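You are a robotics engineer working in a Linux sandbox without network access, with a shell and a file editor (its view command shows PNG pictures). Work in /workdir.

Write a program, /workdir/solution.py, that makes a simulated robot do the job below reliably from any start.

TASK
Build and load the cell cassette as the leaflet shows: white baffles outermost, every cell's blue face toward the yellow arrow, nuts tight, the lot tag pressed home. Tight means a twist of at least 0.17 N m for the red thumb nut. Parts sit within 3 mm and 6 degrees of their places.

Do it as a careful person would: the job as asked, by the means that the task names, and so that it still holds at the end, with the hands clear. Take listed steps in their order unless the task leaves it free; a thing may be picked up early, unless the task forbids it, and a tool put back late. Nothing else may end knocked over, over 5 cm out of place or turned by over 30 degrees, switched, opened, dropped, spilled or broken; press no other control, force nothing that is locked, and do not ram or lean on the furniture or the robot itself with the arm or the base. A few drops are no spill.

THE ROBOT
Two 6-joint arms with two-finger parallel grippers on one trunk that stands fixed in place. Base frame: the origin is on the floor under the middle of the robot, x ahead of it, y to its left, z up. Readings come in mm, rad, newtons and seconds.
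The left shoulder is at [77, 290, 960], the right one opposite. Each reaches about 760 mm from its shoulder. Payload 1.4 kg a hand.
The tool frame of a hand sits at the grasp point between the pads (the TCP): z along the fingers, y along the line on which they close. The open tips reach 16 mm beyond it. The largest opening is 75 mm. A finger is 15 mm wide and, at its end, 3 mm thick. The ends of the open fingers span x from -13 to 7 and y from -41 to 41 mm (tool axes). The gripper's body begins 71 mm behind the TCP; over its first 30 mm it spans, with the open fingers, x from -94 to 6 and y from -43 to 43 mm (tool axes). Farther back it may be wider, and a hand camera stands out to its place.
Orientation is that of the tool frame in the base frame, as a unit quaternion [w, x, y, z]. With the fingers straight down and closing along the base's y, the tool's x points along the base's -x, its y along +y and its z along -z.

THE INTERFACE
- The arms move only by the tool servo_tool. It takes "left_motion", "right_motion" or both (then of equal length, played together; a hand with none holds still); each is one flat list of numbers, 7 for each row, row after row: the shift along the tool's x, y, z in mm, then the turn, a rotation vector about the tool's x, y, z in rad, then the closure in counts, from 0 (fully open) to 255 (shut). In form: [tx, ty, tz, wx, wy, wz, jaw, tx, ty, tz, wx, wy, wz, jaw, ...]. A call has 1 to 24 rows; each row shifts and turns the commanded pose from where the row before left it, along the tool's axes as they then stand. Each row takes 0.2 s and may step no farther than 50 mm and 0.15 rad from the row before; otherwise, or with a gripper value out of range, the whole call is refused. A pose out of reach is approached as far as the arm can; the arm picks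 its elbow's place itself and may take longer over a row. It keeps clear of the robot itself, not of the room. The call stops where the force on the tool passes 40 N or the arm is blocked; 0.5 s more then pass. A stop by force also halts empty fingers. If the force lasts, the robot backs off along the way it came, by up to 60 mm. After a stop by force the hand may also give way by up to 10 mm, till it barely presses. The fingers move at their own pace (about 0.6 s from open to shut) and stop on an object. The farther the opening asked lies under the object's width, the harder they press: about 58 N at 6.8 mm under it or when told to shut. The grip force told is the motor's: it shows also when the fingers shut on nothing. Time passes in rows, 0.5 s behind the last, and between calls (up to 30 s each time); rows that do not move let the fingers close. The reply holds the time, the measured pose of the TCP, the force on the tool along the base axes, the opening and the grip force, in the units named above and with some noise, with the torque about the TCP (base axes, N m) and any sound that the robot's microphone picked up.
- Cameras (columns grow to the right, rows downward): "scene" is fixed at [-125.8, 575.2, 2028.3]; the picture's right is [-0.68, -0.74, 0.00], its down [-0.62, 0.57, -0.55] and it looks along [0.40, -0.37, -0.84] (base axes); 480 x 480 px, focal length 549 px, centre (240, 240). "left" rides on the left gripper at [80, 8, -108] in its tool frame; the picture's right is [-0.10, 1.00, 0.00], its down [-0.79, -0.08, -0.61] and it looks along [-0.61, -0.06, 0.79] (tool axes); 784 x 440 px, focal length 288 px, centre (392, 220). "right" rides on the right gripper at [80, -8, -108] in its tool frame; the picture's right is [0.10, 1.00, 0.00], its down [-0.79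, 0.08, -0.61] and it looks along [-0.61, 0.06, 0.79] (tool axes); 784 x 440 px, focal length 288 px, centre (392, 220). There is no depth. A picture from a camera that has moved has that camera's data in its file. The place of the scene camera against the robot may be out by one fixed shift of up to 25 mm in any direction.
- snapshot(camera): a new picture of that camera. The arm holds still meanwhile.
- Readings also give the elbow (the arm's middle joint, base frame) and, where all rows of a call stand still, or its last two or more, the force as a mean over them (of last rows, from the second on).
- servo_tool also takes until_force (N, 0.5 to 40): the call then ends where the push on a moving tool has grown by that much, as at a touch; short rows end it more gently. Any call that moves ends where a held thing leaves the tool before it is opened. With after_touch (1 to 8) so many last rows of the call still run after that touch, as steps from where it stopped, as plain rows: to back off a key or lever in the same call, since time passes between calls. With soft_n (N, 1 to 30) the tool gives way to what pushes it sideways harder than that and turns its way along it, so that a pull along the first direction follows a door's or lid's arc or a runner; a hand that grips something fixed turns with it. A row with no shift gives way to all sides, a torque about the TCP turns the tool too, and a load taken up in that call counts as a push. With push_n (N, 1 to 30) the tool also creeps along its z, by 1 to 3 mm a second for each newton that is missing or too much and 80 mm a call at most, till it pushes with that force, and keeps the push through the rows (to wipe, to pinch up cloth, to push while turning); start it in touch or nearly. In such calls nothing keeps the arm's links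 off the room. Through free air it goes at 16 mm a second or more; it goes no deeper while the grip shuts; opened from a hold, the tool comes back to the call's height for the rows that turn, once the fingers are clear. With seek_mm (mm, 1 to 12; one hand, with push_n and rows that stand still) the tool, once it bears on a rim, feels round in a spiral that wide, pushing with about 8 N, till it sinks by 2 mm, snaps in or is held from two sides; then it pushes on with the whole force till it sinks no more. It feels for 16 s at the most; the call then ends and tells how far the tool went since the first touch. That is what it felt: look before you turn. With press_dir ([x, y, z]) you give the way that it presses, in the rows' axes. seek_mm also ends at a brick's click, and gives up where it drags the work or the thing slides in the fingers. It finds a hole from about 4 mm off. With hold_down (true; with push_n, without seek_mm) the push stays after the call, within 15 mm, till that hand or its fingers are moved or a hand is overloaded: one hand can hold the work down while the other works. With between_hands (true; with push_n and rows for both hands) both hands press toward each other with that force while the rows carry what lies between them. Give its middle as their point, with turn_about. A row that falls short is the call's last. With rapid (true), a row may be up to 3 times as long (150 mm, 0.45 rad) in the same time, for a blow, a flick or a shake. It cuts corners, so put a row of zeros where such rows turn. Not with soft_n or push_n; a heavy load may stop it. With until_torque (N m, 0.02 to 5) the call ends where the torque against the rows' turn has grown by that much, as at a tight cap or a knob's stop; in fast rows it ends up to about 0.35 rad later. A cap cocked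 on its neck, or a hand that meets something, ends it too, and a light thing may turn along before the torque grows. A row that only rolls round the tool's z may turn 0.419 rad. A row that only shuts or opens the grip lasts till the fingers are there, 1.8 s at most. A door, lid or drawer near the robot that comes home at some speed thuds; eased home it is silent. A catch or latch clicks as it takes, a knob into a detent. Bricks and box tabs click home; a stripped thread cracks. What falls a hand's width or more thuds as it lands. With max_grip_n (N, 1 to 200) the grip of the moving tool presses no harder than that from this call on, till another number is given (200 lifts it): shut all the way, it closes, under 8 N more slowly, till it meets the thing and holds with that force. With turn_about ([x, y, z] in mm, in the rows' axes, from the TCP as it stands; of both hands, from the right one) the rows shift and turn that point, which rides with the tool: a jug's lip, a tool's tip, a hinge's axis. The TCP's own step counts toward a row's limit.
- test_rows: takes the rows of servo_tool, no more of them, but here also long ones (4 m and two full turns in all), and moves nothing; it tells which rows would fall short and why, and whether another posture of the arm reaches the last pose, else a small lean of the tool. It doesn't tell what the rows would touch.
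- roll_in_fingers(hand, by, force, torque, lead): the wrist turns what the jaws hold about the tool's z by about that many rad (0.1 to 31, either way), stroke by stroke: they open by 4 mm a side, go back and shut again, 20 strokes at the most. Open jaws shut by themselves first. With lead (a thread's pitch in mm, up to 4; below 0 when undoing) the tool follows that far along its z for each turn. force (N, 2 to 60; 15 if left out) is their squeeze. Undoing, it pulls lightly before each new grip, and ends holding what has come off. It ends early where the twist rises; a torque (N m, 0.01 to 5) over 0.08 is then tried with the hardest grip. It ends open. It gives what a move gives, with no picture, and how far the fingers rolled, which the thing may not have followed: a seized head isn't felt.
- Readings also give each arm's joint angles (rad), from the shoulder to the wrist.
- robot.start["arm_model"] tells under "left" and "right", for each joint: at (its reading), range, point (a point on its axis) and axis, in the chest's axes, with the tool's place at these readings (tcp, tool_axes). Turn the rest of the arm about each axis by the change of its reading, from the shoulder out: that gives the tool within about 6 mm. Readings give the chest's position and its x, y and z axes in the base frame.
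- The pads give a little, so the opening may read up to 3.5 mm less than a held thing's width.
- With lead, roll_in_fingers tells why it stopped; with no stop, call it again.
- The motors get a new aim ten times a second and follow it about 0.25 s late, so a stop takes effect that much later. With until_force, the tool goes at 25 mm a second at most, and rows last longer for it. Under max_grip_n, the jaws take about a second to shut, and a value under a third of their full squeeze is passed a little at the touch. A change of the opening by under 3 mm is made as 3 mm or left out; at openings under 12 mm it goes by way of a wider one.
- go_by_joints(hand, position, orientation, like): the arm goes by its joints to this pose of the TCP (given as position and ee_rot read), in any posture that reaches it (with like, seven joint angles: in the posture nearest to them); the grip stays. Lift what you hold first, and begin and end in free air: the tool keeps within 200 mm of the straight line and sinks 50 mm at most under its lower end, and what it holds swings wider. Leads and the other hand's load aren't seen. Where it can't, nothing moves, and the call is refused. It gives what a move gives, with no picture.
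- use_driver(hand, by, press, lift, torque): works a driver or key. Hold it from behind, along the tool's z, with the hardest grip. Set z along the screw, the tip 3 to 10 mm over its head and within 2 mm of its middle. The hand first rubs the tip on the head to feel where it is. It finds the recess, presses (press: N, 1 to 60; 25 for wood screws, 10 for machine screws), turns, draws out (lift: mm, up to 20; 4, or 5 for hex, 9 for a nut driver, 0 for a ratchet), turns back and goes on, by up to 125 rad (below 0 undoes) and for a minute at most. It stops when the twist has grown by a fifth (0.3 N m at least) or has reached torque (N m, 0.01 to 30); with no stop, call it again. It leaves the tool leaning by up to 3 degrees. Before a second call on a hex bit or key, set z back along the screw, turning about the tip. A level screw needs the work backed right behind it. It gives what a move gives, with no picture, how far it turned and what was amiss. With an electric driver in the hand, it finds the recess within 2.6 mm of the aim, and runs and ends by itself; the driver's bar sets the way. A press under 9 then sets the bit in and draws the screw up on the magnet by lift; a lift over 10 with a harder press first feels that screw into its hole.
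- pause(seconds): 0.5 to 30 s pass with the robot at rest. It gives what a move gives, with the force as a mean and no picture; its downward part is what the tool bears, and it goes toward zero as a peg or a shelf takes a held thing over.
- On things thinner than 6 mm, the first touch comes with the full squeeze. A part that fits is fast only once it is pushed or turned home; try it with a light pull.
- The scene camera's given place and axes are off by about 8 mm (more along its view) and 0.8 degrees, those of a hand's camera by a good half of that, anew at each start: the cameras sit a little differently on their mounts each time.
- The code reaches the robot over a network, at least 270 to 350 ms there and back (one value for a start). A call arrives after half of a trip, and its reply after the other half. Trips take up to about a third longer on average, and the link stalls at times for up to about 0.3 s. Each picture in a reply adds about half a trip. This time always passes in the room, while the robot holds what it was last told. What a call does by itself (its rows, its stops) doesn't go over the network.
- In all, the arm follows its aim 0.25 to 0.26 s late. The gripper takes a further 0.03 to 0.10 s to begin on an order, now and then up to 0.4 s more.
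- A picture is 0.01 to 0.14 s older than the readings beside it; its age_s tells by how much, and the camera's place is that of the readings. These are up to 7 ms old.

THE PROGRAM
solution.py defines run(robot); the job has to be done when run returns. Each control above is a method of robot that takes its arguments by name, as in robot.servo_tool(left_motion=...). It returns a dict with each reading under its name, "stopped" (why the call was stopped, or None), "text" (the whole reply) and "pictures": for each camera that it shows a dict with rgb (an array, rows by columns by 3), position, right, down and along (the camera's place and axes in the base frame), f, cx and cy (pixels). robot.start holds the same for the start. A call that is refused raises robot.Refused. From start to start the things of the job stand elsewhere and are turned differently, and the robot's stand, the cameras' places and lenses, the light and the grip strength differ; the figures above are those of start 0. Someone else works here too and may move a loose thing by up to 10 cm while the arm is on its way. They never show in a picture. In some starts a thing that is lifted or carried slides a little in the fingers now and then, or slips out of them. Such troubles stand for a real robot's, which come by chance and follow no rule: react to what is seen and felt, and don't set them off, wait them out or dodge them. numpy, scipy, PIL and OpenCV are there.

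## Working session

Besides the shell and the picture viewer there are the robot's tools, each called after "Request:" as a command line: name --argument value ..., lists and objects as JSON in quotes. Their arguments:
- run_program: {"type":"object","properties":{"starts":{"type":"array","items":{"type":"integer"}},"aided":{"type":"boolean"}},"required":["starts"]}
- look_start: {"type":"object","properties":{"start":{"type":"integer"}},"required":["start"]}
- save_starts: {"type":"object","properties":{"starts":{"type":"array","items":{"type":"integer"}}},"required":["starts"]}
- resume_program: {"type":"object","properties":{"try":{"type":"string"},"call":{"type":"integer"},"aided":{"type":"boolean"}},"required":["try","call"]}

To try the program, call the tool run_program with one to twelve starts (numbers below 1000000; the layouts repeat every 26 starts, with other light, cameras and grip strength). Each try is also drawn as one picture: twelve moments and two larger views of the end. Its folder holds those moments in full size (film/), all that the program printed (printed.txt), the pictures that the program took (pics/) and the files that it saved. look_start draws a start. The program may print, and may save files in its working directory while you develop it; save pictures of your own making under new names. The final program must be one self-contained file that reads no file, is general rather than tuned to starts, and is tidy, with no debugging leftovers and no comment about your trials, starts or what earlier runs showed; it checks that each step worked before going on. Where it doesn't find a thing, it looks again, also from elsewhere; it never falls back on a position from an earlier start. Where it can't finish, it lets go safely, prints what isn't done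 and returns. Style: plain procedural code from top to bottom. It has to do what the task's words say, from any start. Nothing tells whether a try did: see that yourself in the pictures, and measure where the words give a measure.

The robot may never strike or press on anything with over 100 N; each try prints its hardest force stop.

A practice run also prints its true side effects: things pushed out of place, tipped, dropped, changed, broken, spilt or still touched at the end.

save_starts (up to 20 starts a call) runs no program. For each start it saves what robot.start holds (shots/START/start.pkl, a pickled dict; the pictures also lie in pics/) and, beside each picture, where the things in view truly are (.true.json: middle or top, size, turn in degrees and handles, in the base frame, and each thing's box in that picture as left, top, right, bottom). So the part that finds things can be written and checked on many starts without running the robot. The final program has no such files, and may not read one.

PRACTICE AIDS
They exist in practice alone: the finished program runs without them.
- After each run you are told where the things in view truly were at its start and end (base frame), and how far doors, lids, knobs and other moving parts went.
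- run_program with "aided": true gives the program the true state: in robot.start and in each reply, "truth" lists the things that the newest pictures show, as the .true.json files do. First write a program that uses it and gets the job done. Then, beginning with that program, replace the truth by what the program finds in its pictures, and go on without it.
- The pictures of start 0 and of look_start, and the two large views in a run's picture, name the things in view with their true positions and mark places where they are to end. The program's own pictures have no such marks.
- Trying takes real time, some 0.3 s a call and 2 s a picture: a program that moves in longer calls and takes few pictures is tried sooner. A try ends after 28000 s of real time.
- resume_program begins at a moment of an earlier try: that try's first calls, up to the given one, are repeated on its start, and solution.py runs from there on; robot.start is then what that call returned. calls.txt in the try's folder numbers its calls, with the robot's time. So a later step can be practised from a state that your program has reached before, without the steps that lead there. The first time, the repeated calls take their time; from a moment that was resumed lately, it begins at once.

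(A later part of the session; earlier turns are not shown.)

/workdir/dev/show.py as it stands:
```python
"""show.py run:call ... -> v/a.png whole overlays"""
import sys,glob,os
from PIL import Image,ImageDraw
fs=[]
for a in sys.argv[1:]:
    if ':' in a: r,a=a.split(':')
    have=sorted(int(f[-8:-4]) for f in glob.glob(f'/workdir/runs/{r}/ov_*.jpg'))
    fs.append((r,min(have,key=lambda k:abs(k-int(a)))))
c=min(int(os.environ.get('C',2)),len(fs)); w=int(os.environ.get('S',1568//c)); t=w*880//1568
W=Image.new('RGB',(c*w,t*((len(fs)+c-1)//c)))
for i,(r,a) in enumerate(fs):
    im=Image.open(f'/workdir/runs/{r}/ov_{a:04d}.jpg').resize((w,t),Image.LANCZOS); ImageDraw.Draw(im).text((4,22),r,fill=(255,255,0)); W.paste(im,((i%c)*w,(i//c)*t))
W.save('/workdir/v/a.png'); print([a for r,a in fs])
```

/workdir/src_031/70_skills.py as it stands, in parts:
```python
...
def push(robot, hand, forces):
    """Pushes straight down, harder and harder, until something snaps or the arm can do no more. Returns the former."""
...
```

Request:
run_program --starts '[26,28,30,32,33,35,36,38,40,41,42,47]' --aided true

```text
start 26: the program ran to its end; ended at 2233 s after 1008 calls; force stops 0; side effects: none; picture: runs/031_start26/film.png
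truly, at the start (base frame, mm): cassette base middle [483.0, 70.0, 790.0], turned -96.0 degrees; end plate middle [465.0, 427.0, 781.0], turned -92.0 degrees; side comb middle [423.0, 285.0, 747.0], turned 8.0 degrees; end plate middle [463.0, 373.0, 781.0], turned -92.0 degrees; side comb middle [532.0, 502.0, 747.0], turned -168.0 degrees; baffle plate middle [587.0, -232.0, 780.0], turned -89.0 degrees; half-cut solar cell middle [433.0, -236.0, 780.0], turned -89.0 degrees; half-cut solar cell middle [455.0, -235.0, 780.0], turned -89.0 degrees; half-cut solar cell middle [477.0, -235.0, 780.0], turned -89.0 degrees; half-cut solar cell middle [499.0, -234.0, 780.0], turned -89.0 degrees; half-cut solar cell middle [521.0, -234.0, 780.0], turned -89.0 degrees; half-cut solar cell middle [543.0, -233.0, 780.0], turned -89.0 degrees; half-cut solar cell middle [565.0, -233.0, 780.0], turned -89.0 degrees; baffle plate middle [609.0, -232.0, 780.0], turned -89.0 degrees; locking bar middle [285.0, -7.0, 745.0], turned -87.0 degrees; red thumb nut middle [323.0, -318.0, 747.0], turned -87.0 degrees
truly, at the end (base frame, mm): cassette base middle [483.0, 70.0, 790.0], turned -96.0 degrees; end plate middle [495.0, 171.0, 783.0], turned -97.0 degrees; side comb middle [415.0, 65.0, 801.0], turned -96.0 degrees; end plate middle [469.0, -56.0, 783.0], turned -96.0 degrees; side comb middle [548.0, 50.0, 801.0], turned 84.0 degrees; baffle plate middle [472.0, -30.0, 782.0], turned 174.0 degrees; half-cut solar cell middle [475.0, -8.0, 782.0], turned 174.0 degrees; half-cut solar cell middle [489.0, 123.0, 782.0], turned 174.0 degrees; half-cut solar cell middle [479.0, 36.0, 782.0], turned 174.0 degrees; half-cut solar cell middle [481.0, 57.0, 782.0], turned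 174.0 degrees; half-cut solar cell middle [486.0, 79.0, 782.0], turned 174.0 degrees; half-cut solar cell middle [486.0, 101.0, 782.0], turned 173.0 degrees; half-cut solar cell middle [476.0, 14.0, 782.0], turned 174.0 degrees; baffle plate middle [490.0, 145.0, 782.0], turned 174.0 degrees; locking bar middle [482.0, 58.0, 821.0], turned 83.0 degrees; red thumb nut middle [468.0, -56.0, 833.0], turned 4.0 degrees
Trying again: stopped in row 5 (left hand): the held thing left the tool; the commanded pose is now the measured one
The cassette is built and loaded.

start 28: the program ran to its end; ended at 2598 s after 1165 calls; force stops 0; side effects: none; picture: runs/031_start28/film.png
truly, at the start (base frame, mm): cassette base middle [498.0, 40.0, 790.0], turned 96.0 degrees; end plate middle [532.0, 411.0, 781.0], turned -86.0 degrees; side comb middle [551.0, 242.0, 747.0], turned -171.0 degrees; end plate middle [536.0, 357.0, 781.0], turned -86.0 degrees; side comb middle [510.0, 299.0, 747.0], turned 0.0 degrees; baffle plate middle [596.0, -237.0, 780.0], turned -86.0 degrees; half-cut solar cell middle [442.0, -247.0, 780.0], turned -86.0 degrees; half-cut solar cell middle [464.0, -245.0, 780.0], turned -86.0 degrees; half-cut solar cell middle [486.0, -244.0, 780.0], turned -86.0 degrees; half-cut solar cell middle [508.0, -243.0, 780.0], turned -86.0 degrees; half-cut solar cell middle [530.0, -241.0, 780.0], turned -86.0 degrees; half-cut solar cell middle [552.0, -240.0, 780.0], turned -86.0 degrees; half-cut solar cell middle [574.0, -238.0, 780.0], turned -86.0 degrees; baffle plate middle [618.0, -235.0, 780.0], turned -86.0 degrees; locking bar middle [351.0, 130.0, 745.0], turned -91.0 degrees; red thumb nut middle [383.0, -175.0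, 747.0], turned 92.0 degrees
truly, at the end (base frame, mm): cassette base middle [410.0, 13.0, 790.0], turned 82.0 degrees; end plate middle [428.0, 139.0, 783.0], turned -98.0 degrees; side comb middle [478.0, 16.0, 801.0], turned 82.0 degrees; end plate middle [395.0, -87.0, 783.0], turned -98.0 degrees; side comb middle [346.0, 35.0, 801.0], turned -98.0 degrees; baffle plate middle [399.0, -61.0, 782.0], turned -8.0 degrees; half-cut solar cell middle [403.0, -40.0, 782.0], turned -8.0 degrees; half-cut solar cell middle [405.0, -18.0, 782.0], turned -8.0 degrees; half-cut solar cell middle [416.0, 69.0, 782.0], turned -8.0 degrees; half-cut solar cell middle [421.0, 90.0, 782.0], turned -8.0 degrees; half-cut solar cell middle [410.0, 4.0, 782.0], turned -8.0 degrees; half-cut solar cell middle [415.0, 47.0, 782.0], turned -8.0 degrees; half-cut solar cell middle [413.0, 26.0, 782.0], turned -8.0 degrees; baffle plate middle [426.0, 113.0, 782.0], turned -8.0 degrees; locking bar middle [411.0, 25.0, 821.0], turned -98.0 degrees; red thumb nut middle [395.0, -87.0, 833.0], turned 60.0 degrees
The cassette is built and loaded.

start 30: the program ran to its end; ended at 2289 s after 1037 calls; force stops 0; side effects: none; picture: runs/031_start30/film.png
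truly, at the start (base frame, mm): cassette base middle [492.0, 126.0, 790.0], turned -93.0 degrees; end plate middle [512.0, 484.0, 781.0], turned -88.0 degrees; side comb middle [530.0, 313.0, 747.0], turned 0.0 degrees; end plate middle [514.0, 430.0, 781.0], turned -88.0 degrees; side comb middle [576.0, 363.0, 747.0], turned 2.0 degrees; baffle plate middle [608.0, -185.0, 780.0], turned -109.0 degrees; half-cut solar cell middle [462.0, -136.0, 780.0], turned -109.0 degrees; half-cut solar cell middle [483.0, -143.0, 780.0], turned -109.0 degrees; half-cut solar cell middle [504.0, -150.0, 780.0], turned -109.0 degrees; half-cut solar cell middle [525.0, -157.0, 780.0], turned -109.0 degrees; half-cut solar cell middle [545.0, -164.0, 780.0], turned -109.0 degrees; half-cut solar cell middle [566.0, -171.0, 780.0], turned -109.0 degrees; half-cut solar cell middle [587.0, -178.0, 780.0], turned -109.0 degrees; baffle plate middle [629.0, -192.0, 780.0], turned -109.0 degrees; locking bar middle [365.0, 133.0, 745.0], turned -91.0 degrees; red thumb nut middle [339.0, -173.0, 747.0], turned -101.0 degrees
truly, at the end (base frame, mm): cassette base middle [441.0, 98.0, 790.0], turned -80.0 degrees; end plate middle [424.0, 197.0, 783.0], turned -80.0 degrees; side comb middle [379.0, 73.0, 801.0], turned -80.0 degrees; end plate middle [465.0, -27.0, 783.0], turned -80.0 degrees; side comb middle [510.0, 98.0, 801.0], turned 100.0 degrees; baffle plate middle [462.0, -1.0, 782.0], turned -170.0 degrees; half-cut solar cell middle [448.0, 63.0, 782.0], turned -170.0 degrees; half-cut solar cell middle [437.0, 129.0, 782.0], turned -170.0 degrees; half-cut solar cell middle [451.0, 42.0, 782.0], turned -170.0 degrees; half-cut solar cell middle [444.0, 85.0,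 782.0], turned -170.0 degrees; half-cut solar cell middle [455.0, 19.0, 782.0], turned -170.0 degrees; half-cut solar cell middle [431.0, 150.0, 782.0], turned -169.0 degrees; half-cut solar cell middle [442.0, 107.0, 782.0], turned -170.0 degrees; baffle plate middle [428.0, 172.0, 782.0], turned -170.0 degrees; locking bar middle [444.0, 84.0, 821.0], turned -80.0 degrees; red thumb nut middle [464.0, -27.0, 833.0], turned -86.0 degrees
The cassette is built and loaded.

start 32: the program ran to its end; ended at 2098 s after 947 calls; force stops 0; side effects: none; picture: runs/031_start32/film.png
truly, at the start (base frame, mm): cassette base middle [419.0, -31.0, 790.0], turned -109.0 degrees; end plate middle [452.0, 371.0, 781.0], turned -104.0 degrees; side comb middle [408.0, 197.0, 747.0], turned -2.0 degrees; end plate middle [439.0, 318.0, 781.0], turned -104.0 degrees; side comb middle [383.0, 259.0, 747.0], turned 1.0 degrees; baffle plate middle [511.0, -294.0, 780.0], turned -78.0 degrees; half-cut solar cell middle [360.0, -327.0, 780.0], turned -78.0 degrees; half-cut solar cell middle [382.0, -323.0, 780.0], turned -78.0 degrees; half-cut solar cell middle [403.0, -318.0, 780.0], turned -78.0 degrees; half-cut solar cell middle [425.0, -313.0, 780.0], turned -78.0 degrees; half-cut solar cell middle [446.0, -308.0, 780.0], turned -78.0 degrees; half-cut solar cell middle [468.0, -304.0, 780.0], turned -78.0 degrees; half-cut solar cell middle [489.0, -299.0, 780.0], turned -78.0 degrees; baffle plate middle [532.0, -290.0, 780.0], turned -78.0 degrees; locking bar middle [249.0, 29.0, 745.0], turned -85.0 degrees; red thumb nut middle [284.0, -234.0, 747.0], turned 176.0 degrees
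truly, at the end (base frame, mm): cassette base middle [417.0, -31.0, 790.0], turned -109.0 degrees; end plate middle [449.0, 65.0, 783.0], turned -109.0 degrees; side comb middle [476.0, -64.0, 801.0], turned 72.0 degrees; end plate middle [377.0, -151.0, 783.0], turned -109.0 degrees; side comb middle [350.0, -21.0, 801.0], turned -109.0 degrees; baffle plate middle [384.0, -126.0, 782.0], turned -18.0 degrees; half-cut solar cell middle [411.0, -43.0, 782.0], turned 162.0 degrees; half-cut solar cell middle [433.0, 20.0, 782.0], turned 162.0 degrees; half-cut solar cell middle [405.0, -63.0, 782.0], turned 161.0 degrees; half-cut solar cell middle [398.0, -85.0, 782.0], turned 162.0 degrees; half-cut solar cell middle [391.0, -104.0, 782.0], turned 161.0 degrees; half-cut solar cell middle [420.0, -21.0, 782.0], turned 161.0 degrees; half-cut solar cell middle [426.0, 0.0, 782.0], turned 161.0 degrees; baffle plate middle [442.0, 41.0, 782.0], turned -19.0 degrees; locking bar middle [413.0, -42.0, 821.0], turned -109.0 degrees; red thumb nut middle [376.0, -151.0, 833.0], turned -100.0 degrees
The cassette is built and loaded.

start 33: the program ran to its end; ended at 2130 s after 995 calls; force stops 0; side effects: none; picture: runs/031_start33/film.png
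truly, at the start (base frame, mm): cassette base middle [439.0, 101.0, 790.0], turned -84.0 degrees; end plate middle [529.0, 486.0, 781.0], turned -85.0 degrees; side comb middle [495.0, 307.0, 747.0], turned 0.0 degrees; end plate middle [534.0, 432.0, 781.0], turned -85.0 degrees; side comb middle [454.0, 350.0, 747.0], turned 1.0 degrees; baffle plate middle [567.0, -202.0, 780.0], turned -96.0 degrees; half-cut solar cell middle [414.0, -185.0, 780.0], turned -96.0 degrees; half-cut solar cell middle [435.0, -187.0, 780.0], turned -96.0 degrees; half-cut solar cell middle [457.0, -190.0, 780.0], turned -96.0 degrees; half-cut solar cell middle [479.0, -192.0, 780.0], turned -96.0 degrees; half-cut solar cell middle [501.0, -195.0, 780.0], turned -96.0 degrees; half-cut solar cell middle [523.0, -197.0, 780.0], turned -96.0 degrees; half-cut solar cell middle [545.0, -200.0, 780.0], turned -96.0 degrees; baffle plate middle [588.0, -204.0, 780.0], turned -96.0 degrees; locking bar middle [289.0, 99.0, 745.0], turned -94.0 degrees; red thumb nut middle [301.0, -208.0, 747.0], turned -78.0 degrees
truly, at the end (base frame, mm): cassette base middle [437.0, 101.0, 790.0], turned -84.0 degrees; end plate middle [450.0, -26.0, 783.0], turned -84.0 degrees; side comb middle [372.0, 82.0, 801.0], turned -84.0 degrees; end plate middle [427.0, 202.0, 783.0], turned -84.0 degrees; side comb middle [505.0, 95.0, 801.0], turned 96.0 degrees; baffle plate middle [448.0, 1.0, 782.0], turned -174.0 degrees; half-cut solar cell middle [432.0, 132.0, 782.0], turned -174.0 degrees; half-cut solar cell middle [444.0, 45.0, 782.0], turned -174.0 degrees; half-cut solar cell middle [440.0, 66.0, 782.0], turned -174.0 degrees; half-cut solar cell middle [431.0, 154.0, 782.0], turned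 -174.0 degrees; half-cut solar cell middle [436.0, 110.0, 782.0], turned -174.0 degrees; half-cut solar cell middle [445.0, 23.0, 782.0], turned -174.0 degrees; half-cut solar cell middle [439.0, 89.0, 782.0], turned -174.0 degrees; baffle plate middle [429.0, 176.0, 782.0], turned -174.0 degrees; locking bar middle [439.0, 89.0, 821.0], turned -84.0 degrees; red thumb nut middle [450.0, -26.0, 833.0], turned -173.0 degrees
The cassette is built and loaded.

start 35: the program ran to its end; ended at 2443 s after 1153 calls; force stops 0; side effects: none; picture: runs/031_start35/film.png
truly, at the start (base frame, mm): cassette base middle [495.0, 53.0, 790.0], turned -90.0 degrees; end plate middle [631.0, 435.0, 781.0], turned -95.0 degrees; side comb middle [535.0, 235.0, 747.0], turned -4.0 degrees; end plate middle [626.0, 381.0, 781.0], turned -95.0 degrees; side comb middle [617.0, 281.0, 747.0], turned 1.0 degrees; baffle plate middle [588.0, -235.0, 780.0], turned -73.0 degrees; half-cut solar cell middle [440.0, -280.0, 780.0], turned -73.0 degrees; half-cut solar cell middle [461.0, -274.0, 780.0], turned -73.0 degrees; half-cut solar cell middle [482.0, -267.0, 780.0], turned -73.0 degrees; half-cut solar cell middle [503.0, -261.0, 780.0], turned -73.0 degrees; half-cut solar cell middle [525.0, -255.0, 780.0], turned -73.0 degrees; half-cut solar cell middle [546.0, -248.0, 780.0], turned -73.0 degrees; half-cut solar cell middle [567.0, -242.0, 780.0], turned -73.0 degrees; baffle plate middle [609.0, -229.0, 780.0], turned -73.0 degrees; locking bar middle [365.0, 97.0, 745.0], turned 97.0 degrees; red thumb nut middle [615.0, 2.0, 747.0], turned -111.0 degrees
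truly, at the end (base frame, mm): cassette base middle [495.0, 53.0, 790.0], turned -90.0 degrees; end plate middle [495.0, -74.0, 783.0], turned -90.0 degrees; side comb middle [428.0, 41.0, 801.0], turned -90.0 degrees; end plate middle [495.0, 154.0, 783.0], turned -90.0 degrees; side comb middle [562.0, 41.0, 801.0], turned 90.0 degrees; baffle plate middle [494.0, -47.0, 782.0], turned -180.0 degrees; half-cut solar cell middle [495.0, -3.0, 782.0], turned -180.0 degrees; half-cut solar cell middle [494.0, 63.0, 782.0], turned -180.0 degrees; half-cut solar cell middle [494.0, -26.0, 782.0], turned -180.0 degrees; half-cut solar cell middle [496.0, 107.0, 782.0], turned 180.0 degrees; half-cut solar cell middle [496.0, 85.0, 782.0], turned -180.0 degrees; half-cut solar cell middle [496.0, 41.0, 782.0], turned -180.0 degrees; half-cut solar cell middle [494.0, 18.0, 782.0], turned -180.0 degrees; baffle plate middle [495.0, 129.0, 782.0], turned -180.0 degrees; locking bar middle [494.0, 39.0, 821.0], turned 90.0 degrees; red thumb nut middle [494.0, 154.0, 833.0], turned -131.0 degrees
The cassette is built and loaded.

start 36: the program ran to its end; ended at 2580 s after 1211 calls; force stops 0; side effects: none; picture: runs/031_start36/film.png
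truly, at the start (base frame, mm): cassette base middle [556.0, 55.0, 790.0], turned 83.0 degrees; end plate middle [569.0, 436.0, 781.0], turned -112.0 degrees; side comb middle [498.0, 256.0, 747.0], turned 3.0 degrees; end plate middle [548.0, 386.0, 781.0], turned -112.0 degrees; side comb middle [504.0, 301.0, 747.0], turned 0.0 degrees; baffle plate middle [608.0, -194.0, 780.0], turned -76.0 degrees; half-cut solar cell middle [459.0, -231.0, 780.0], turned -76.0 degrees; half-cut solar cell middle [480.0, -226.0, 780.0], turned -76.0 degrees; half-cut solar cell middle [502.0, -221.0, 780.0], turned -76.0 degrees; half-cut solar cell middle [523.0, -215.0, 780.0], turned -76.0 degrees; half-cut solar cell middle [544.0, -210.0, 780.0], turned -76.0 degrees; half-cut solar cell middle [566.0, -205.0, 780.0], turned -76.0 degrees; half-cut solar cell middle [587.0, -199.0, 780.0], turned -76.0 degrees; baffle plate middle [630.0, -189.0, 780.0], turned -76.0 degrees; locking bar middle [363.0, -44.0, 745.0], turned -82.0 degrees; red thumb nut middle [380.0, -292.0, 747.0], turned -140.0 degrees
truly, at the end (base frame, mm): cassette base middle [422.0, 14.0, 790.0], turned 94.0 degrees; end plate middle [430.0, -87.0, 783.0], turned -86.0 degrees; side comb middle [488.0, 32.0, 801.0], turned 94.0 degrees; end plate middle [412.0, 141.0, 783.0], turned -86.0 degrees; side comb middle [355.0, 22.0, 801.0], turned -86.0 degrees; baffle plate middle [416.0, 115.0, 782.0], turned 4.0 degrees; half-cut solar cell middle [423.0, 5.0, 782.0], turned 4.0 degrees; half-cut solar cell middle [427.0, -39.0, 782.0], turned 4.0 degrees; half-cut solar cell middle [414.0, 93.0, 782.0], turned 4.0 degrees; half-cut solar cell middle [421.0, 27.0, 782.0], turned 4.0 degrees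; half-cut solar cell middle [419.0, 49.0, 782.0], turned 4.0 degrees; half-cut solar cell middle [419.0, 71.0, 782.0], turned 4.0 degrees; half-cut solar cell middle [425.0, -17.0, 782.0], turned 4.0 degrees; baffle plate middle [429.0, -60.0, 782.0], turned 4.0 degrees; locking bar middle [421.0, 26.0, 821.0], turned -86.0 degrees; red thumb nut middle [429.0, -87.0, 833.0], turned -29.0 degrees
The cassette is built and loaded.

start 38: the program ran to its end; ended at 3077 s after 1267 calls; force stops 0; side effects: none; picture: runs/031_start38/film.png
truly, at the start (base frame, mm): cassette base middle [493.0, 109.0, 790.0], turned 70.0 degrees; end plate middle [531.0, 481.0, 781.0], turned -63.0 degrees; side comb middle [460.0, 299.0, 747.0], turned 0.0 degrees; end plate middle [556.0, 433.0, 781.0], turned -63.0 degrees; side comb middle [510.0, 356.0, 747.0], turned 179.0 degrees; baffle plate middle [571.0, -152.0, 780.0], turned -88.0 degrees; half-cut solar cell middle [417.0, -157.0, 780.0], turned -88.0 degrees; half-cut solar cell middle [439.0, -157.0, 780.0], turned -88.0 degrees; half-cut solar cell middle [461.0, -156.0, 780.0], turned -88.0 degrees; half-cut solar cell middle [483.0, -155.0, 780.0], turned -88.0 degrees; half-cut solar cell middle [505.0, -154.0, 780.0], turned -88.0 degrees; half-cut solar cell middle [527.0, -153.0, 780.0], turned -88.0 degrees; half-cut solar cell middle [549.0, -153.0, 780.0], turned -88.0 degrees; baffle plate middle [593.0, -151.0, 780.0], turned -88.0 degrees; locking bar middle [291.0, 55.0, 745.0], turned -89.0 degrees; red thumb nut middle [357.0, -198.0, 747.0], turned -151.0 degrees
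truly, at the end (base frame, mm): cassette base middle [492.0, 110.0, 790.0], turned 70.0 degrees; end plate middle [537.0, 229.0, 783.0], turned -110.0 degrees; side comb middle [560.0, 99.0, 801.0], turned 70.0 degrees; end plate middle [457.0, 14.0, 783.0], turned -110.0 degrees; side comb middle [434.0, 144.0, 801.0], turned -110.0 degrees; baffle plate middle [465.0, 40.0, 782.0], turned 160.0 degrees; half-cut solar cell middle [505.0, 142.0, 782.0], turned -20.0 degrees; half-cut solar cell middle [521.0, 183.0, 782.0], turned -20.0 degrees; half-cut solar cell middle [498.0, 122.0, 782.0], turned -20.0 degrees; half-cut solar cell middle [491.0, 101.0, 782.0], turned -20.0 degrees; half-cut solar cell middle [514.0, 163.0, 782.0], turned -20.0 degrees; half-cut solar cell middle [473.0, 60.0, 782.0], turned -20.0 degrees; half-cut solar cell middle [484.0, 80.0, 782.0], turned -19.0 degrees; baffle plate middle [528.0, 204.0, 782.0], turned -20.0 degrees; locking bar middle [496.0, 121.0, 821.0], turned 70.0 degrees; red thumb nut middle [536.0, 229.0, 833.0], turned 11.0 degrees
Trying again: bar is not where it was
The cassette is built and loaded.

start 40: the program ran to its end; ended at 1422 s after 542 calls; force stops 1, the hardest at 40 N; side effects: none; picture: runs/031_start40/film.png
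truly, at the start (base frame, mm): cassette base middle [596.0, -44.0, 790.0], turned 2.0 degrees; end plate middle [565.0, 260.0, 781.0], turned -90.0 degrees; side comb middle [489.0, 127.0, 747.0], turned 14.0 degrees; end plate middle [565.0, 206.0, 781.0], turned -90.0 degrees; side comb middle [571.0, 380.0, 747.0], turned 8.0 degrees; baffle plate middle [604.0, -348.0, 780.0], turned -73.0 degrees; half-cut solar cell middle [457.0, -393.0, 780.0], turned -73.0 degrees; half-cut solar cell middle [478.0, -387.0, 780.0], turned -73.0 degrees; half-cut solar cell middle [499.0, -380.0, 780.0], turned -73.0 degrees; half-cut solar cell middle [520.0, -374.0, 780.0], turned -73.0 degrees; half-cut solar cell middle [541.0, -367.0, 780.0], turned -73.0 degrees; half-cut solar cell middle [562.0, -361.0, 780.0], turned -73.0 degrees; half-cut solar cell middle [583.0, -354.0, 780.0], turned -73.0 degrees; baffle plate middle [625.0, -341.0, 780.0], turned -73.0 degrees; locking bar middle [408.0, -72.0, 745.0], turned -92.0 degrees; red thumb nut middle [465.0, -183.0, 747.0], turned 111.0 degrees
truly, at the end (base frame, mm): cassette base middle [596.0, -43.0, 790.0], turned 2.0 degrees; end plate middle [495.0, -45.0, 783.0], turned -178.0 degrees; side comb middle [502.0, 460.0, 747.0], turned -174.0 degrees; end plate middle [566.0, 206.0, 781.0], turned -90.0 degrees; side comb middle [571.0, 380.0, 747.0], turned 8.0 degrees; baffle plate middle [604.0, -348.0, 780.0], turned -73.0 degrees; half-cut solar cell middle [457.0, -393.0, 780.0], turned -73.0 degrees; half-cut solar cell middle [478.0, -387.0, 780.0], turned -73.0 degrees; half-cut solar cell middle [499.0, -380.0, 780.0], turned -73.0 degrees; half-cut solar cell middle [520.0, -374.0, 780.0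], turned -73.0 degrees; half-cut solar cell middle [541.0, -367.0, 780.0], turned -73.0 degrees; half-cut solar cell middle [562.0, -361.0, 780.0], turned -73.0 degrees; half-cut solar cell middle [583.0, -354.0, 780.0], turned -73.0 degrees; baffle plate middle [625.0, -341.0, 780.0], turned -73.0 degrees; locking bar middle [422.0, 9.0, 745.0], turned 73.0 degrees; red thumb nut middle [531.0, -170.0, 747.0], turned 108.0 degrees
Trying again: out of reach
Trying again: no grip on nut 1
Trying again: no grip on nut 1
Trying again: no grip on nut 1
Trying again: no grip on nut 1
Trying again: no grip on nut 1
Trying again: no grip on nut 1
Trying again: no grip on nut 1
Trying again: no grip on nut 1
Trying again: no grip on nut 1
Trying again: no grip on nut 1
Trying again: no grip on nut 1
Trying again: no grip on nut 1
Trying again: no grip on nut 1
Trying again: no grip on nut 1
Trying again: stopped in row 1 (right hand): the force on the tool passed its limit at 40 N (the readings are from after the stop); the commanded pose is now the measured one
Trying again: no grip on nut 1
Trying again: no grip on nut 1
Trying again: no grip on nut 1
Trying again: no grip on nut 1
Trying again: no grip on nut 1
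Giving up: too many attempts
Not done: end plate 2, comb 1, comb 2, baffle 1, baffle 2, cell 1, cell 2, cell 3, cell 4, cell 5, cell 6, cell 7, bar, nut 1, nut 2

start 41: the program ran to its end; ended at 2684 s after 1227 calls; force stops 0; side effects: none; picture: runs/031_start41/film.png
truly, at the start (base frame, mm): cassette base middle [549.0, 159.0, 790.0], turned -73.0 degrees; end plate middle [505.0, 476.0, 781.0], turned -83.0 degrees; side comb middle [497.0, 568.0, 747.0], turned 165.0 degrees; end plate middle [512.0, 422.0, 781.0], turned -83.0 degrees; side comb middle [526.0, 367.0, 747.0], turned -3.0 degrees; baffle plate middle [619.0, -159.0, 780.0], turned -93.0 degrees; half-cut solar cell middle [465.0, -152.0, 780.0], turned -93.0 degrees; half-cut solar cell middle [487.0, -153.0, 780.0], turned -93.0 degrees; half-cut solar cell middle [509.0, -154.0, 780.0], turned -93.0 degrees; half-cut solar cell middle [531.0, -155.0, 780.0], turned -93.0 degrees; half-cut solar cell middle [553.0, -156.0, 780.0], turned -93.0 degrees; half-cut solar cell middle [575.0, -157.0, 780.0], turned -93.0 degrees; half-cut solar cell middle [597.0, -158.0, 780.0], turned -93.0 degrees; baffle plate middle [641.0, -160.0, 780.0], turned -93.0 degrees; locking bar middle [368.0, 53.0, 745.0], turned -94.0 degrees; red thumb nut middle [494.0, -47.0, 747.0], turned -51.0 degrees
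truly, at the end (base frame, mm): cassette base middle [470.0, 95.0, 790.0], turned -86.0 degrees; end plate middle [463.0, 197.0, 783.0], turned -86.0 degrees; side comb middle [538.0, 88.0, 801.0], turned 94.0 degrees; end plate middle [479.0, -32.0, 783.0], turned -86.0 degrees; side comb middle [404.0, 78.0, 801.0], turned -86.0 degrees; baffle plate middle [478.0, -5.0, 782.0], turned -176.0 degrees; half-cut solar cell middle [470.0, 105.0, 782.0], turned -176.0 degrees; half-cut solar cell middle [476.0, 17.0, 782.0], turned -176.0 degrees; half-cut solar cell middle [470.0, 127.0, 782.0], turned -175.0 degrees; half-cut solar cell middle [476.0, 39.0, 782.0], turned -176.0 degrees; half-cut solar cell middle [472.0, 83.0, 782.0], turned -176.0 degrees; half-cut solar cell middle [472.0, 60.0, 782.0], turned -176.0 degrees; half-cut solar cell middle [465.0, 148.0, 782.0], turned -176.0 degrees; baffle plate middle [466.0, 170.0, 782.0], turned -176.0 degrees; locking bar middle [470.0, 82.0, 821.0], turned -86.0 degrees; red thumb nut middle [462.0, 196.0, 833.0], turned -143.0 degrees
Trying again: baffle 2 is not where it was
The cassette is built and loaded.

start 42: the program ran to its end; ended at 3501 s after 1527 calls; force stops 0; side effects: cs cell5 is still touched; picture: runs/031_start42/film.png
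truly, at the start (base frame, mm): cassette base middle [583.0, -40.0, 790.0], turned 84.0 degrees; end plate middle [668.0, 283.0, 781.0], turned -77.0 degrees; side comb middle [573.0, 152.0, 747.0], turned 2.0 degrees; end plate middle [680.0, 230.0, 781.0], turned -77.0 degrees; side comb middle [557.0, 403.0, 747.0], turned -9.0 degrees; baffle plate middle [585.0, -304.0, 780.0], turned -54.0 degrees; half-cut solar cell middle [461.0, -395.0, 780.0], turned -54.0 degrees; half-cut solar cell middle [479.0, -382.0, 780.0], turned -54.0 degrees; half-cut solar cell middle [497.0, -369.0, 780.0], turned -54.0 degrees; half-cut solar cell middle [514.0, -356.0, 780.0], turned -54.0 degrees; half-cut solar cell middle [532.0, -343.0, 780.0], turned -54.0 degrees; half-cut solar cell middle [550.0, -330.0, 780.0], turned -54.0 degrees; half-cut solar cell middle [568.0, -317.0, 780.0], turned -54.0 degrees; baffle plate middle [603.0, -291.0, 780.0], turned -54.0 degrees; locking bar middle [439.0, -28.0, 745.0], turned 84.0 degrees; red thumb nut middle [391.0, -191.0, 747.0], turned 20.0 degrees
truly, at the end (base frame, mm): cassette base middle [478.0, -17.0, 790.0], turned 78.0 degrees; end plate middle [504.0, 107.0, 783.0], turned -102.0 degrees; side comb middle [414.0, 10.0, 801.0], turned -102.0 degrees; end plate middle [456.0, -116.0, 783.0], turned -102.0 degrees; side comb middle [545.0, -19.0, 801.0], turned 78.0 degrees; baffle plate middle [461.0, -91.0, 782.0], turned -12.0 degrees; half-cut solar cell middle [466.0, -69.0, 782.0], turned -12.0 degrees; half-cut solar cell middle [487.0, 39.0, 782.0], turned -12.0 degrees; half-cut solar cell middle [471.0, -48.0, 782.0], turned -12.0 degrees; half-cut solar cell middle [475.0, -26.0, 782.0], turned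 -12.0 degrees; half-cut solar cell middle [486.0, 17.0, 782.0], turned -12.0 degrees; half-cut solar cell middle [479.0, -5.0, 839.0], turned -15.0 degrees; half-cut solar cell middle [495.0, 60.0, 782.0], turned -12.0 degrees; baffle plate middle [498.0, 81.0, 782.0], turned -12.0 degrees; locking bar middle [496.0, -505.0, 745.0], turned 6.0 degrees; red thumb nut middle [391.0, -191.0, 747.0], turned 20.0 degrees
Trying again: stopped in row 10 (left hand): the held thing left the tool; the commanded pose is now the measured one
Trying again: stopped in row 5 (right hand): the held thing left the tool; the commanded pose is now the measured one
Trying again: stopped in row 5 (left hand): the held thing left the tool; the commanded pose is now the measured one
Trying again: stopped in row 8 (left hand): the held thing left the tool; the commanded pose is now the measured one
          ^^^^^^^^^^^^^^^^^^^^^^^^^^^^
SystemError: dev cap

start 47: the program ran to its end; ended at 1607 s after 681 calls; force stops 0; side effects: none; picture: runs/031_start47/film.png
truly, at the start (base frame, mm): cassette base middle [483.0, 55.0, 790.0], turned -86.0 degrees; end plate middle [556.0, 421.0, 781.0], turned -73.0 degrees; side comb middle [555.0, 237.0, 747.0], turned -2.0 degrees; end plate middle [571.0, 369.0, 781.0], turned -73.0 degrees; side comb middle [469.0, 288.0, 747.0], turned -3.0 degrees; baffle plate middle [594.0, -235.0, 780.0], turned -75.0 degrees; half-cut solar cell middle [445.0, -275.0, 780.0], turned -75.0 degrees; half-cut solar cell middle [466.0, -269.0, 780.0], turned -75.0 degrees; half-cut solar cell middle [488.0, -264.0, 780.0], turned -75.0 degrees; half-cut solar cell middle [509.0, -258.0, 780.0], turned -75.0 degrees; half-cut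 solar cell middle [530.0, -252.0, 780.0], turned -75.0 degrees; half-cut solar cell middle [551.0, -246.0, 780.0], turned -75.0 degrees; half-cut solar cell middle [573.0, -241.0, 780.0], turned -75.0 degrees; baffle plate middle [615.0, -229.0, 780.0], turned -75.0 degrees; locking bar middle [357.0, 70.0, 745.0], turned -90.0 degrees; red thumb nut middle [683.0, -110.0, 747.0], turned -45.0 degrees
truly, at the end (base frame, mm): cassette base middle [418.0, 66.0, 790.0], turned -96.0 degrees; end plate middle [429.0, 167.0, 783.0], turned -96.0 degrees; side comb middle [483.0, 46.0, 801.0], turned 84.0 degrees; end plate middle [404.0, -61.0, 783.0], turned -96.0 degrees; side comb middle [350.0, 61.0, 801.0], turned -96.0 degrees; baffle plate middle [405.0, -34.0, 782.0], turned 174.0 degrees; half-cut solar cell middle [427.0, -216.0, 780.0], turned -103.0 degrees; half-cut solar cell middle [449.0, -220.0, 780.0], turned -103.0 degrees; half-cut solar cell middle [470.0, -225.0, 780.0], turned -103.0 degrees; half-cut solar cell middle [492.0, -230.0, 780.0], turned -103.0 degrees; half-cut solar cell middle [513.0, -235.0, 780.0], turned -103.0 degrees; half-cut solar cell middle [533.0, -239.0, 780.0], turned -103.0 degrees; half-cut solar cell middle [559.0, -244.0, 780.0], turned -103.0 degrees; baffle plate middle [550.0, -245.0, 797.0], turned -103.0 degrees; locking bar middle [476.0, 291.0, 745.0], turned -5.0 degrees; red thumb nut middle [683.0, -110.0, 747.0], turned -45.0 degrees
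Giving up: no way to mount baffle 2
Not done: baffle 2, cell 1, cell 2, cell 3, cell 4, cell 5, cell 6, cell 7, bar, nut 1, nut 2
```

```bash
cd /workdir && cat lg.sh && for s in 26 28 30 32 33 35 36 38 40 41 42 47; do f=runs/031_start$s/log.txt; echo "$s snap=$(grep -c "push.*snap" $f) pressed=$(grep -c PRESSED $f) wrench: $(grep -E "wrench|CHECKPOINT nut" $f | awk '{ if ($3=="wrench") {a=b;b=c;c=$6} else if (c!="") {printf "[%s %s %s] ",a,b,c; c=""} }') tight=$(grep " route" $f | awk '$6<0{printf "%s ",$6}') jig=$(grep -c jiggled $f)"; done
```

```text
#!/bin/bash
# lg.sh run [from] [to]: log without fit/find lines
awk -v a=${2:-0} -v b=${3:-99999} '$1>=a && $1<=b' runs/$1/log.txt | grep -v -e ' fit ' -e ' find ' | sed -E 's/ +/ /g; s/\[ /[/g; s/np.int64//g' | cut -c1-${W:-150}
26 snap=1 pressed=1 wrench: [0.32 0.31 0.34] [0.26 0.31 0.3]  tight=-4.6 -6.01 -0.28  jig=6
28 snap=1 pressed=1 wrench: [0.28 0.29 0.32] [0.26 0.29 0.34]  tight=-2.86  jig=4
30 snap=1 pressed=1 wrench: [0.32 0.31 0.36] [0.26 0.31 0.32]  tight= jig=2
32 snap=1 pressed=1 wrench: [0.3 0.28 0.3] [0.3 0.3 0.35]  tight=-8.01 -1.24  jig=0
33 snap=1 pressed=1 wrench: [0.25 0.33 0.37] [0.27 0.32 0.32]  tight=-0.28  jig=2
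35 snap=1 pressed=1 wrench: [0.29 0.28 0.36] [0.28 0.31 0.29]  tight=-1.31  jig=3
36 snap=1 pressed=0 wrench: [0.25 0.28 0.35] [0.25 0.33 0.31]  tight=-2.43  jig=2
38 snap=0 pressed=1 wrench: [0.25 0.27 0.35] [0.27 0.3 0.35]  tight=-0.88  jig=21
40 snap=1 pressed=1 wrench:  tight=-6.25 -4.33  jig=0
41 snap=1 pressed=1 wrench: [0.28 0.32 0.34] [0.29 0.32 0.38]  tight= jig=8
42 snap=1 pressed=1 wrench:  tight=-3.6  jig=59
47 snap=1 pressed=1 wrench:  tight=-1.56  jig=11
```

View /workdir/runs/031_start26/film.png

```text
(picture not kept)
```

```bash
cd /workdir && for s in 26 42 38; do grep CHECKPOINT runs/031_start$s/log.txt | tail -1; done; W=170 ./lg.sh 031_start40 | grep -v -e arrive -e TRUE -e tooth | awk '$1<330' | cut -c1-170 | head -120
```

```text
1007 2229.0 CHECKPOINT nut 2 wall 3142 cpu 263
1503 3437.5 CHECKPOINT cell 5 wall 5609 cpu 671
1266 3071.8 CHECKPOINT nut 2 wall 4346 cpu 565
0 0.0 fingers left [0.89, 0.87, 0.88, 0.88]
0 0.0 fingers right [0.82, 0.82, 0.82, 0.82]
20 61.7 blue [0.82 0.76 0.77 0.76 0.82 0.82 0.88 0. 0. 0. 0. 0. 0. 0. 0. 0. 0. 0. ]
20 61.7 CHECKPOINT survey wall 229 cpu 39
22 79.7 SOUGHT tag True
24 89.4 RAKE tag bar left [620.96 175.45 903.42] [0.7 -0.2 -0.69] [548.54 195.75] [681.98 158.34]
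30 108.3 at grasp bar [-1.23 0.51 -0.08 0.28 0.08 -0.12] [0.1, -0.5, 0.5]
31 109.7 shut 21.0
33 111.7 in hand [1.33 -0.04 -0.63 0.03 0.22 0.1 ]
33 111.7 HANDOVER bar right (array([[-0.79, -0.6 , 0.06, 369.25],
33 111.7 route right 1 0.0 978.33
35 121.2 route left 3 -6.25 1063.81
41 135.2 at grasp bar [-2.56 1.37 -1.13 0.01 -0.32 -0.18] [-0.4, -1.8, 0.6]
42 136.5 at grasp bar [-0.62 0.89 -0.88 0.04 -0.46 -0.24] [-0.4, -0.8, 1.1]
43 137.9 shut 21.2
47 146.7 in hand [1.27 0.03 1.51 -0.06 0.47 0.1 ]
47 146.7 RAKE tag bar left [616.25 132.71 905.38] [0.73 0.04 -0.68] [500.44 125.57] [638.99 134.13]
47 146.7 route left 1 0.0 1021.84
54 167.9 route right 1 -4.33 971.77
56 173.7 TEXT servo_tool right hand out of reach, approached as far as the arm can: row 4 (row 4: the arm would meet the other arm; short by 18.0 mm and 0.017 rad)
56 175.3 TROUBLE out of reach
57 175.3 TEXT servo_tool left hand out of reach, approached as far as the arm can: row 2 (row 2: the arm would meet the other arm; short by 9.0 mm and 0.0 rad)
57 176.5 CHECKPOINT tag wall 365 cpu 59
57 176.5 HANDOVER bar left (array([[-0.33, -0.8 , -0.49, 496.42],
59 185.8 route left 20 0.0 996.05
64 200.1 SOUGHT tag False
67 205.3 SOUGHT tag False
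68 208.3 at grasp bar [1.32 2.18 0.43 -0.48 0.17 0.25] [-2.6, 0.2, -0.2]
69 209.7 shut 21.1
74 220.3 SOUGHT tag False
74 220.3 in hand [0.13 0.13 -0.57 -0.01 -0.39 0.28]
74 220.3 route right 1 0.0 960.55
76 225.8 SOUGHT tag False
84 239.2 SOUGHT tag False
84 239.2 CHECKPOINT tag wall 439 cpu 68
87 250.9 SOUGHT tag True
87 250.9 CHECKPOINT tag wall 447 cpu 70
89 254.7 SOUGHT tag True
91 264.8 RAKE tag bar right [549.91 52.85 903.42] [0.53 0.5 -0.69] [489.88 -3.45] [590.96 91.36]
99 288.3 at grasp bar [0.37 -0.41 -0.78 -0.23 0.28 -0.23] [1.4, -0.3, 0.4]
100 289.7 shut 20.9
102 291.7 in hand [-0.47 0.01 0.69 0.11 -0.43 0.21]
102 291.7 HANDOVER bar left (array([[0.11, -0.98, -0.14, 327.92],
102 291.7 route left 1 0.0 975.83
111 314.1 at grasp bar [1.97 -0.84 2.03 -0.19 0.27 0.88] [0.4, 0.4, 1.1]
112 315.7 shut 21.2
117 326.1 in hand [-2.67 0.05 -2.72 0.24 -0.06 0. ]
117 326.1 RAKE tag bar right [539.45 65.6 899.61] [0.59 0.43 -0.69] [480.88 23.51] [593.29 104.34]
117 326.1 route right 20 0.0 1013.42
126 351.2 SOUGHT tag True
126 351.2 RAKED tag False [623.58 99.16]
126 351.2 HANDOVER bar right (array([[0.24, -0.95, -0.21, 412.56],
127 360.7 route right 1 0.0 943.44
135 379.8 at grasp bar [0.13 -1.05 0.68 0.4 0.37 -0.29] [0.9, 0.8, 1.0]
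136 381.1 shut 21.0
141 391.5 in hand [-0.67 -0.03 -0.48 -0.13 -0.7 -0.08]
141 391.5 route left 3 0.0 923.08
152 412.9 SOUGHT bar False
156 428.1 SOUGHT bar True
156 428.1 CHECKPOINT tag wall 656 cpu 105
159 443.1 SOUGHT tag True
159 443.1 STOPOVER tag left [383.85 351.62] 0
166 459.1 at grasp tag [-2.29 -0.72 -2.13 0.02 -0.1 0.1 ] [1.7, -0.1, 0.8]
167 460.5 at grasp tag [0.14 -0.83 0.46 -0.1 0.05 -0.01] [0.4, -0.2, 0.7]
168 461.9 shut 15.4
170 463.9 in hand [0.32 -0. -0.72 0.01 0.35 0.01]
170 463.9 route left 20 0.0 856.1
182 487.5 CHECKPOINT tag wall 706 cpu 111
184 493.5 SOUGHT tag True
184 493.5 TRANSFER tag left [-141.3 -55.3 16. ] [-0.06 -0.54 -0.84]
190 509.7 at grasp tag [1.02 -0.66 0.3 -0.04 -0.03 -0.23] [-0.2, 0.7, 0.7]
191 511.1 shut 15.6
193 513.1 in hand [-1.04 -0.05 -1.32 0.11 -0.22 -0.05]
193 513.1 route left 20 0.0 809.24
198 528.0 side view tag True 339.38
202 537.7 hover tag [0.34 0.37 12.88]
205 542.7 dipped [0.89 0.17 9.05] [-0.2, 1.1, 1.5]
207 547.9 push 7 [-0.6, 1.6, 8.0] []
208 547.9 TEXT servo_tool stopped in row 9 (left hand): the arm was blocked; the commanded pose is now the measured one
212 553.8 side view tag True 335.3
212 553.8 pushed (7, 15) [0.55 0.1 4.52]
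217 564.1 IN SEAT tag [0.1 0.47 4.91] True
217 564.1 stray 0
217 564.1 IN SEAT tag [0.1 0.47 4.91] True
217 564.1 stray 0
217 564.1 CHECKPOINT tag wall 808 cpu 127
226 591.1 at grasp tag [0.52 0.36 -1.33 -0. 0.29 -0.21] [-0.5, 0.7, 1.0]
227 592.5 shut 15.4
229 595.7 push 12.0 [-0.6, -0.8, 13.1] []
231 598.4 push 19.5 [0.5, -0.7, 20.1] []
232 598.4 TEXT servo_tool heard: snap
233 601.3 push 25.5 [0.0, -1.1, 24.3] ['heard: snap']
243 619.8 side view tag True 348.6
243 619.8 PRESSED True True [[0.09 0.31 -0.18]]
243 619.8 CHECKPOINT tag wall 853 cpu 133
243 619.8 TRANSFER end plate 1 left [-114. 0. 10.] [0.71 0. -0.71]
251 641.5 at grasp end plate 1 [0.53 0.5 -0.59 0.03 0. -0.29] [-0.1, -0.2, 0.5]
252 642.9 shut 11.8
254 644.8 in hand [-0.78 0.04 0.4 -0.25 -0.1 0.36]
255 650.7 route left 20 0.0 932.75
260 662.5 side view end plate 1 True 344.74
264 672.7 POOR HOLD end plate 1
264 672.7 hover end plate 1 [0.72 -1.08 93.18]
266 676.6 hover end plate 1 [0.22 0.71 95.16]
279 697.2 down end plate 1 [-0.08 0.16 0.67] [0.4, 0.1, -0.1]
284 705.2 IN SEAT end plate 1 [1.24 0.41 -0.06] True
284 705.2 IN SEAT end plate 1 [1.24 0.41 -0.06] True
284 705.2 CHECKPOINT end plate 1 wall 971 cpu 146
284 705.2 CHECKPOINT end plate 1 wall 971 cpu 146
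284 705.2 course base -16.83 -22.83 [519.74 -22.4 ] 118.29 ['comb 2', 'nut 1', 'nut 2', 'bar'] ('base', 'right')
284 705.2 STOPOVER comb 2 left [383.89 222. ] 0
292 732.0 at grasp comb 2 [1.71 -0.12 0.56 0.05 0.42 -0.18] [-1.6, 0.6, 1.1]
293 733.4 shut 17.0
295 735.2 POOR HOLD comb 2
295 735.2 in hand [-2.42 0. -2.35 0. -0.31 0. ]
295 735.2 route left 20 0.0 853.67
305 754.9 STOPOVER nut 1 right [392.8 -257.66] 0
312 775.4 at grasp nut 1 [0.3 0.35 0.61 -0.1 0.23 0.34] [-0.1, 0.0, 0.4]
313 776.8 shut 0.0
315 780.1 TROUBLE no grip on nut 1
```

```bash
cd /workdir && awk '$1>=305 && $1<=345' runs/031_start40/log.txt | grep -e nut -e TROUB -e shut | cut -c1-140 | head -40; ls runs/031_start40/ov_03[0-2]*; C=2 python dev/show.py 031_start40:307 031_start40:311 031_start40:321 031_start40:325 2>&1 | tail -1
```

```text
305 754.9 STOPOVER nut 1 right [ 392.8  -257.66] 0
312 775.4 at grasp nut 1 [ 0.3   0.35  0.61 -0.1   0.23  0.34] [-0.1, 0.0, 0.4]
313 776.8 shut 0.0
315 780.1 TROUBLE no grip on nut 1
317 787.0 course base -17.73 -23.73 [526.4  -77.97] 80.26 ['nut 1', 'nut 2', 'bar'] ('base', 'right')
317 787.0 STOPOVER nut 1 right [ 381.37 -454.26] 0
323 806.5 at grasp nut 1 [ 0.79  0.5  -0.75  0.23  0.11 -0.08] [0.6, 0.5, 0.2]
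324 807.9 shut 0.0
326 811.3 TROUBLE no grip on nut 1
327 814.5 course base -13.08 -19.08 [550.87 -82.84] 56.63 ['nut 1', 'nut 2', 'bar'] ('base', 'right')
327 814.5 STOPOVER nut 1 right [ 391.98 -508.28] 0
333 837.1 at grasp nut 1 [-0.6   1.16 -1.51  0.02  0.05  0.01] [-0.4, -0.5, 0.6]
334 838.5 shut 0.0
336 842.0 TROUBLE no grip on nut 1
337 845.2 course base -18.96 -24.96 [508.42 -94.28] 66.48 ['nut 1', 'nut 2', 'bar'] ('base', 'right')
337 845.2 STOPOVER nut 1 right [ 474.24 -527.47] 0
343 866.5 at grasp nut 1 [ 0.13  0.59  0.32 -0.03  0.07  0.  ] [-0.4, -0.5, 0.3]
344 867.9 shut 0.0
runs/031_start40/ov_0305.jpg
runs/031_start40/ov_0307.jpg
runs/031_start40/ov_0311.jpg
runs/031_start40/ov_0319.jpg
runs/031_start40/ov_0322.jpg
runs/031_start40/ov_0329.jpg
[307, 311, 322, 322]
```

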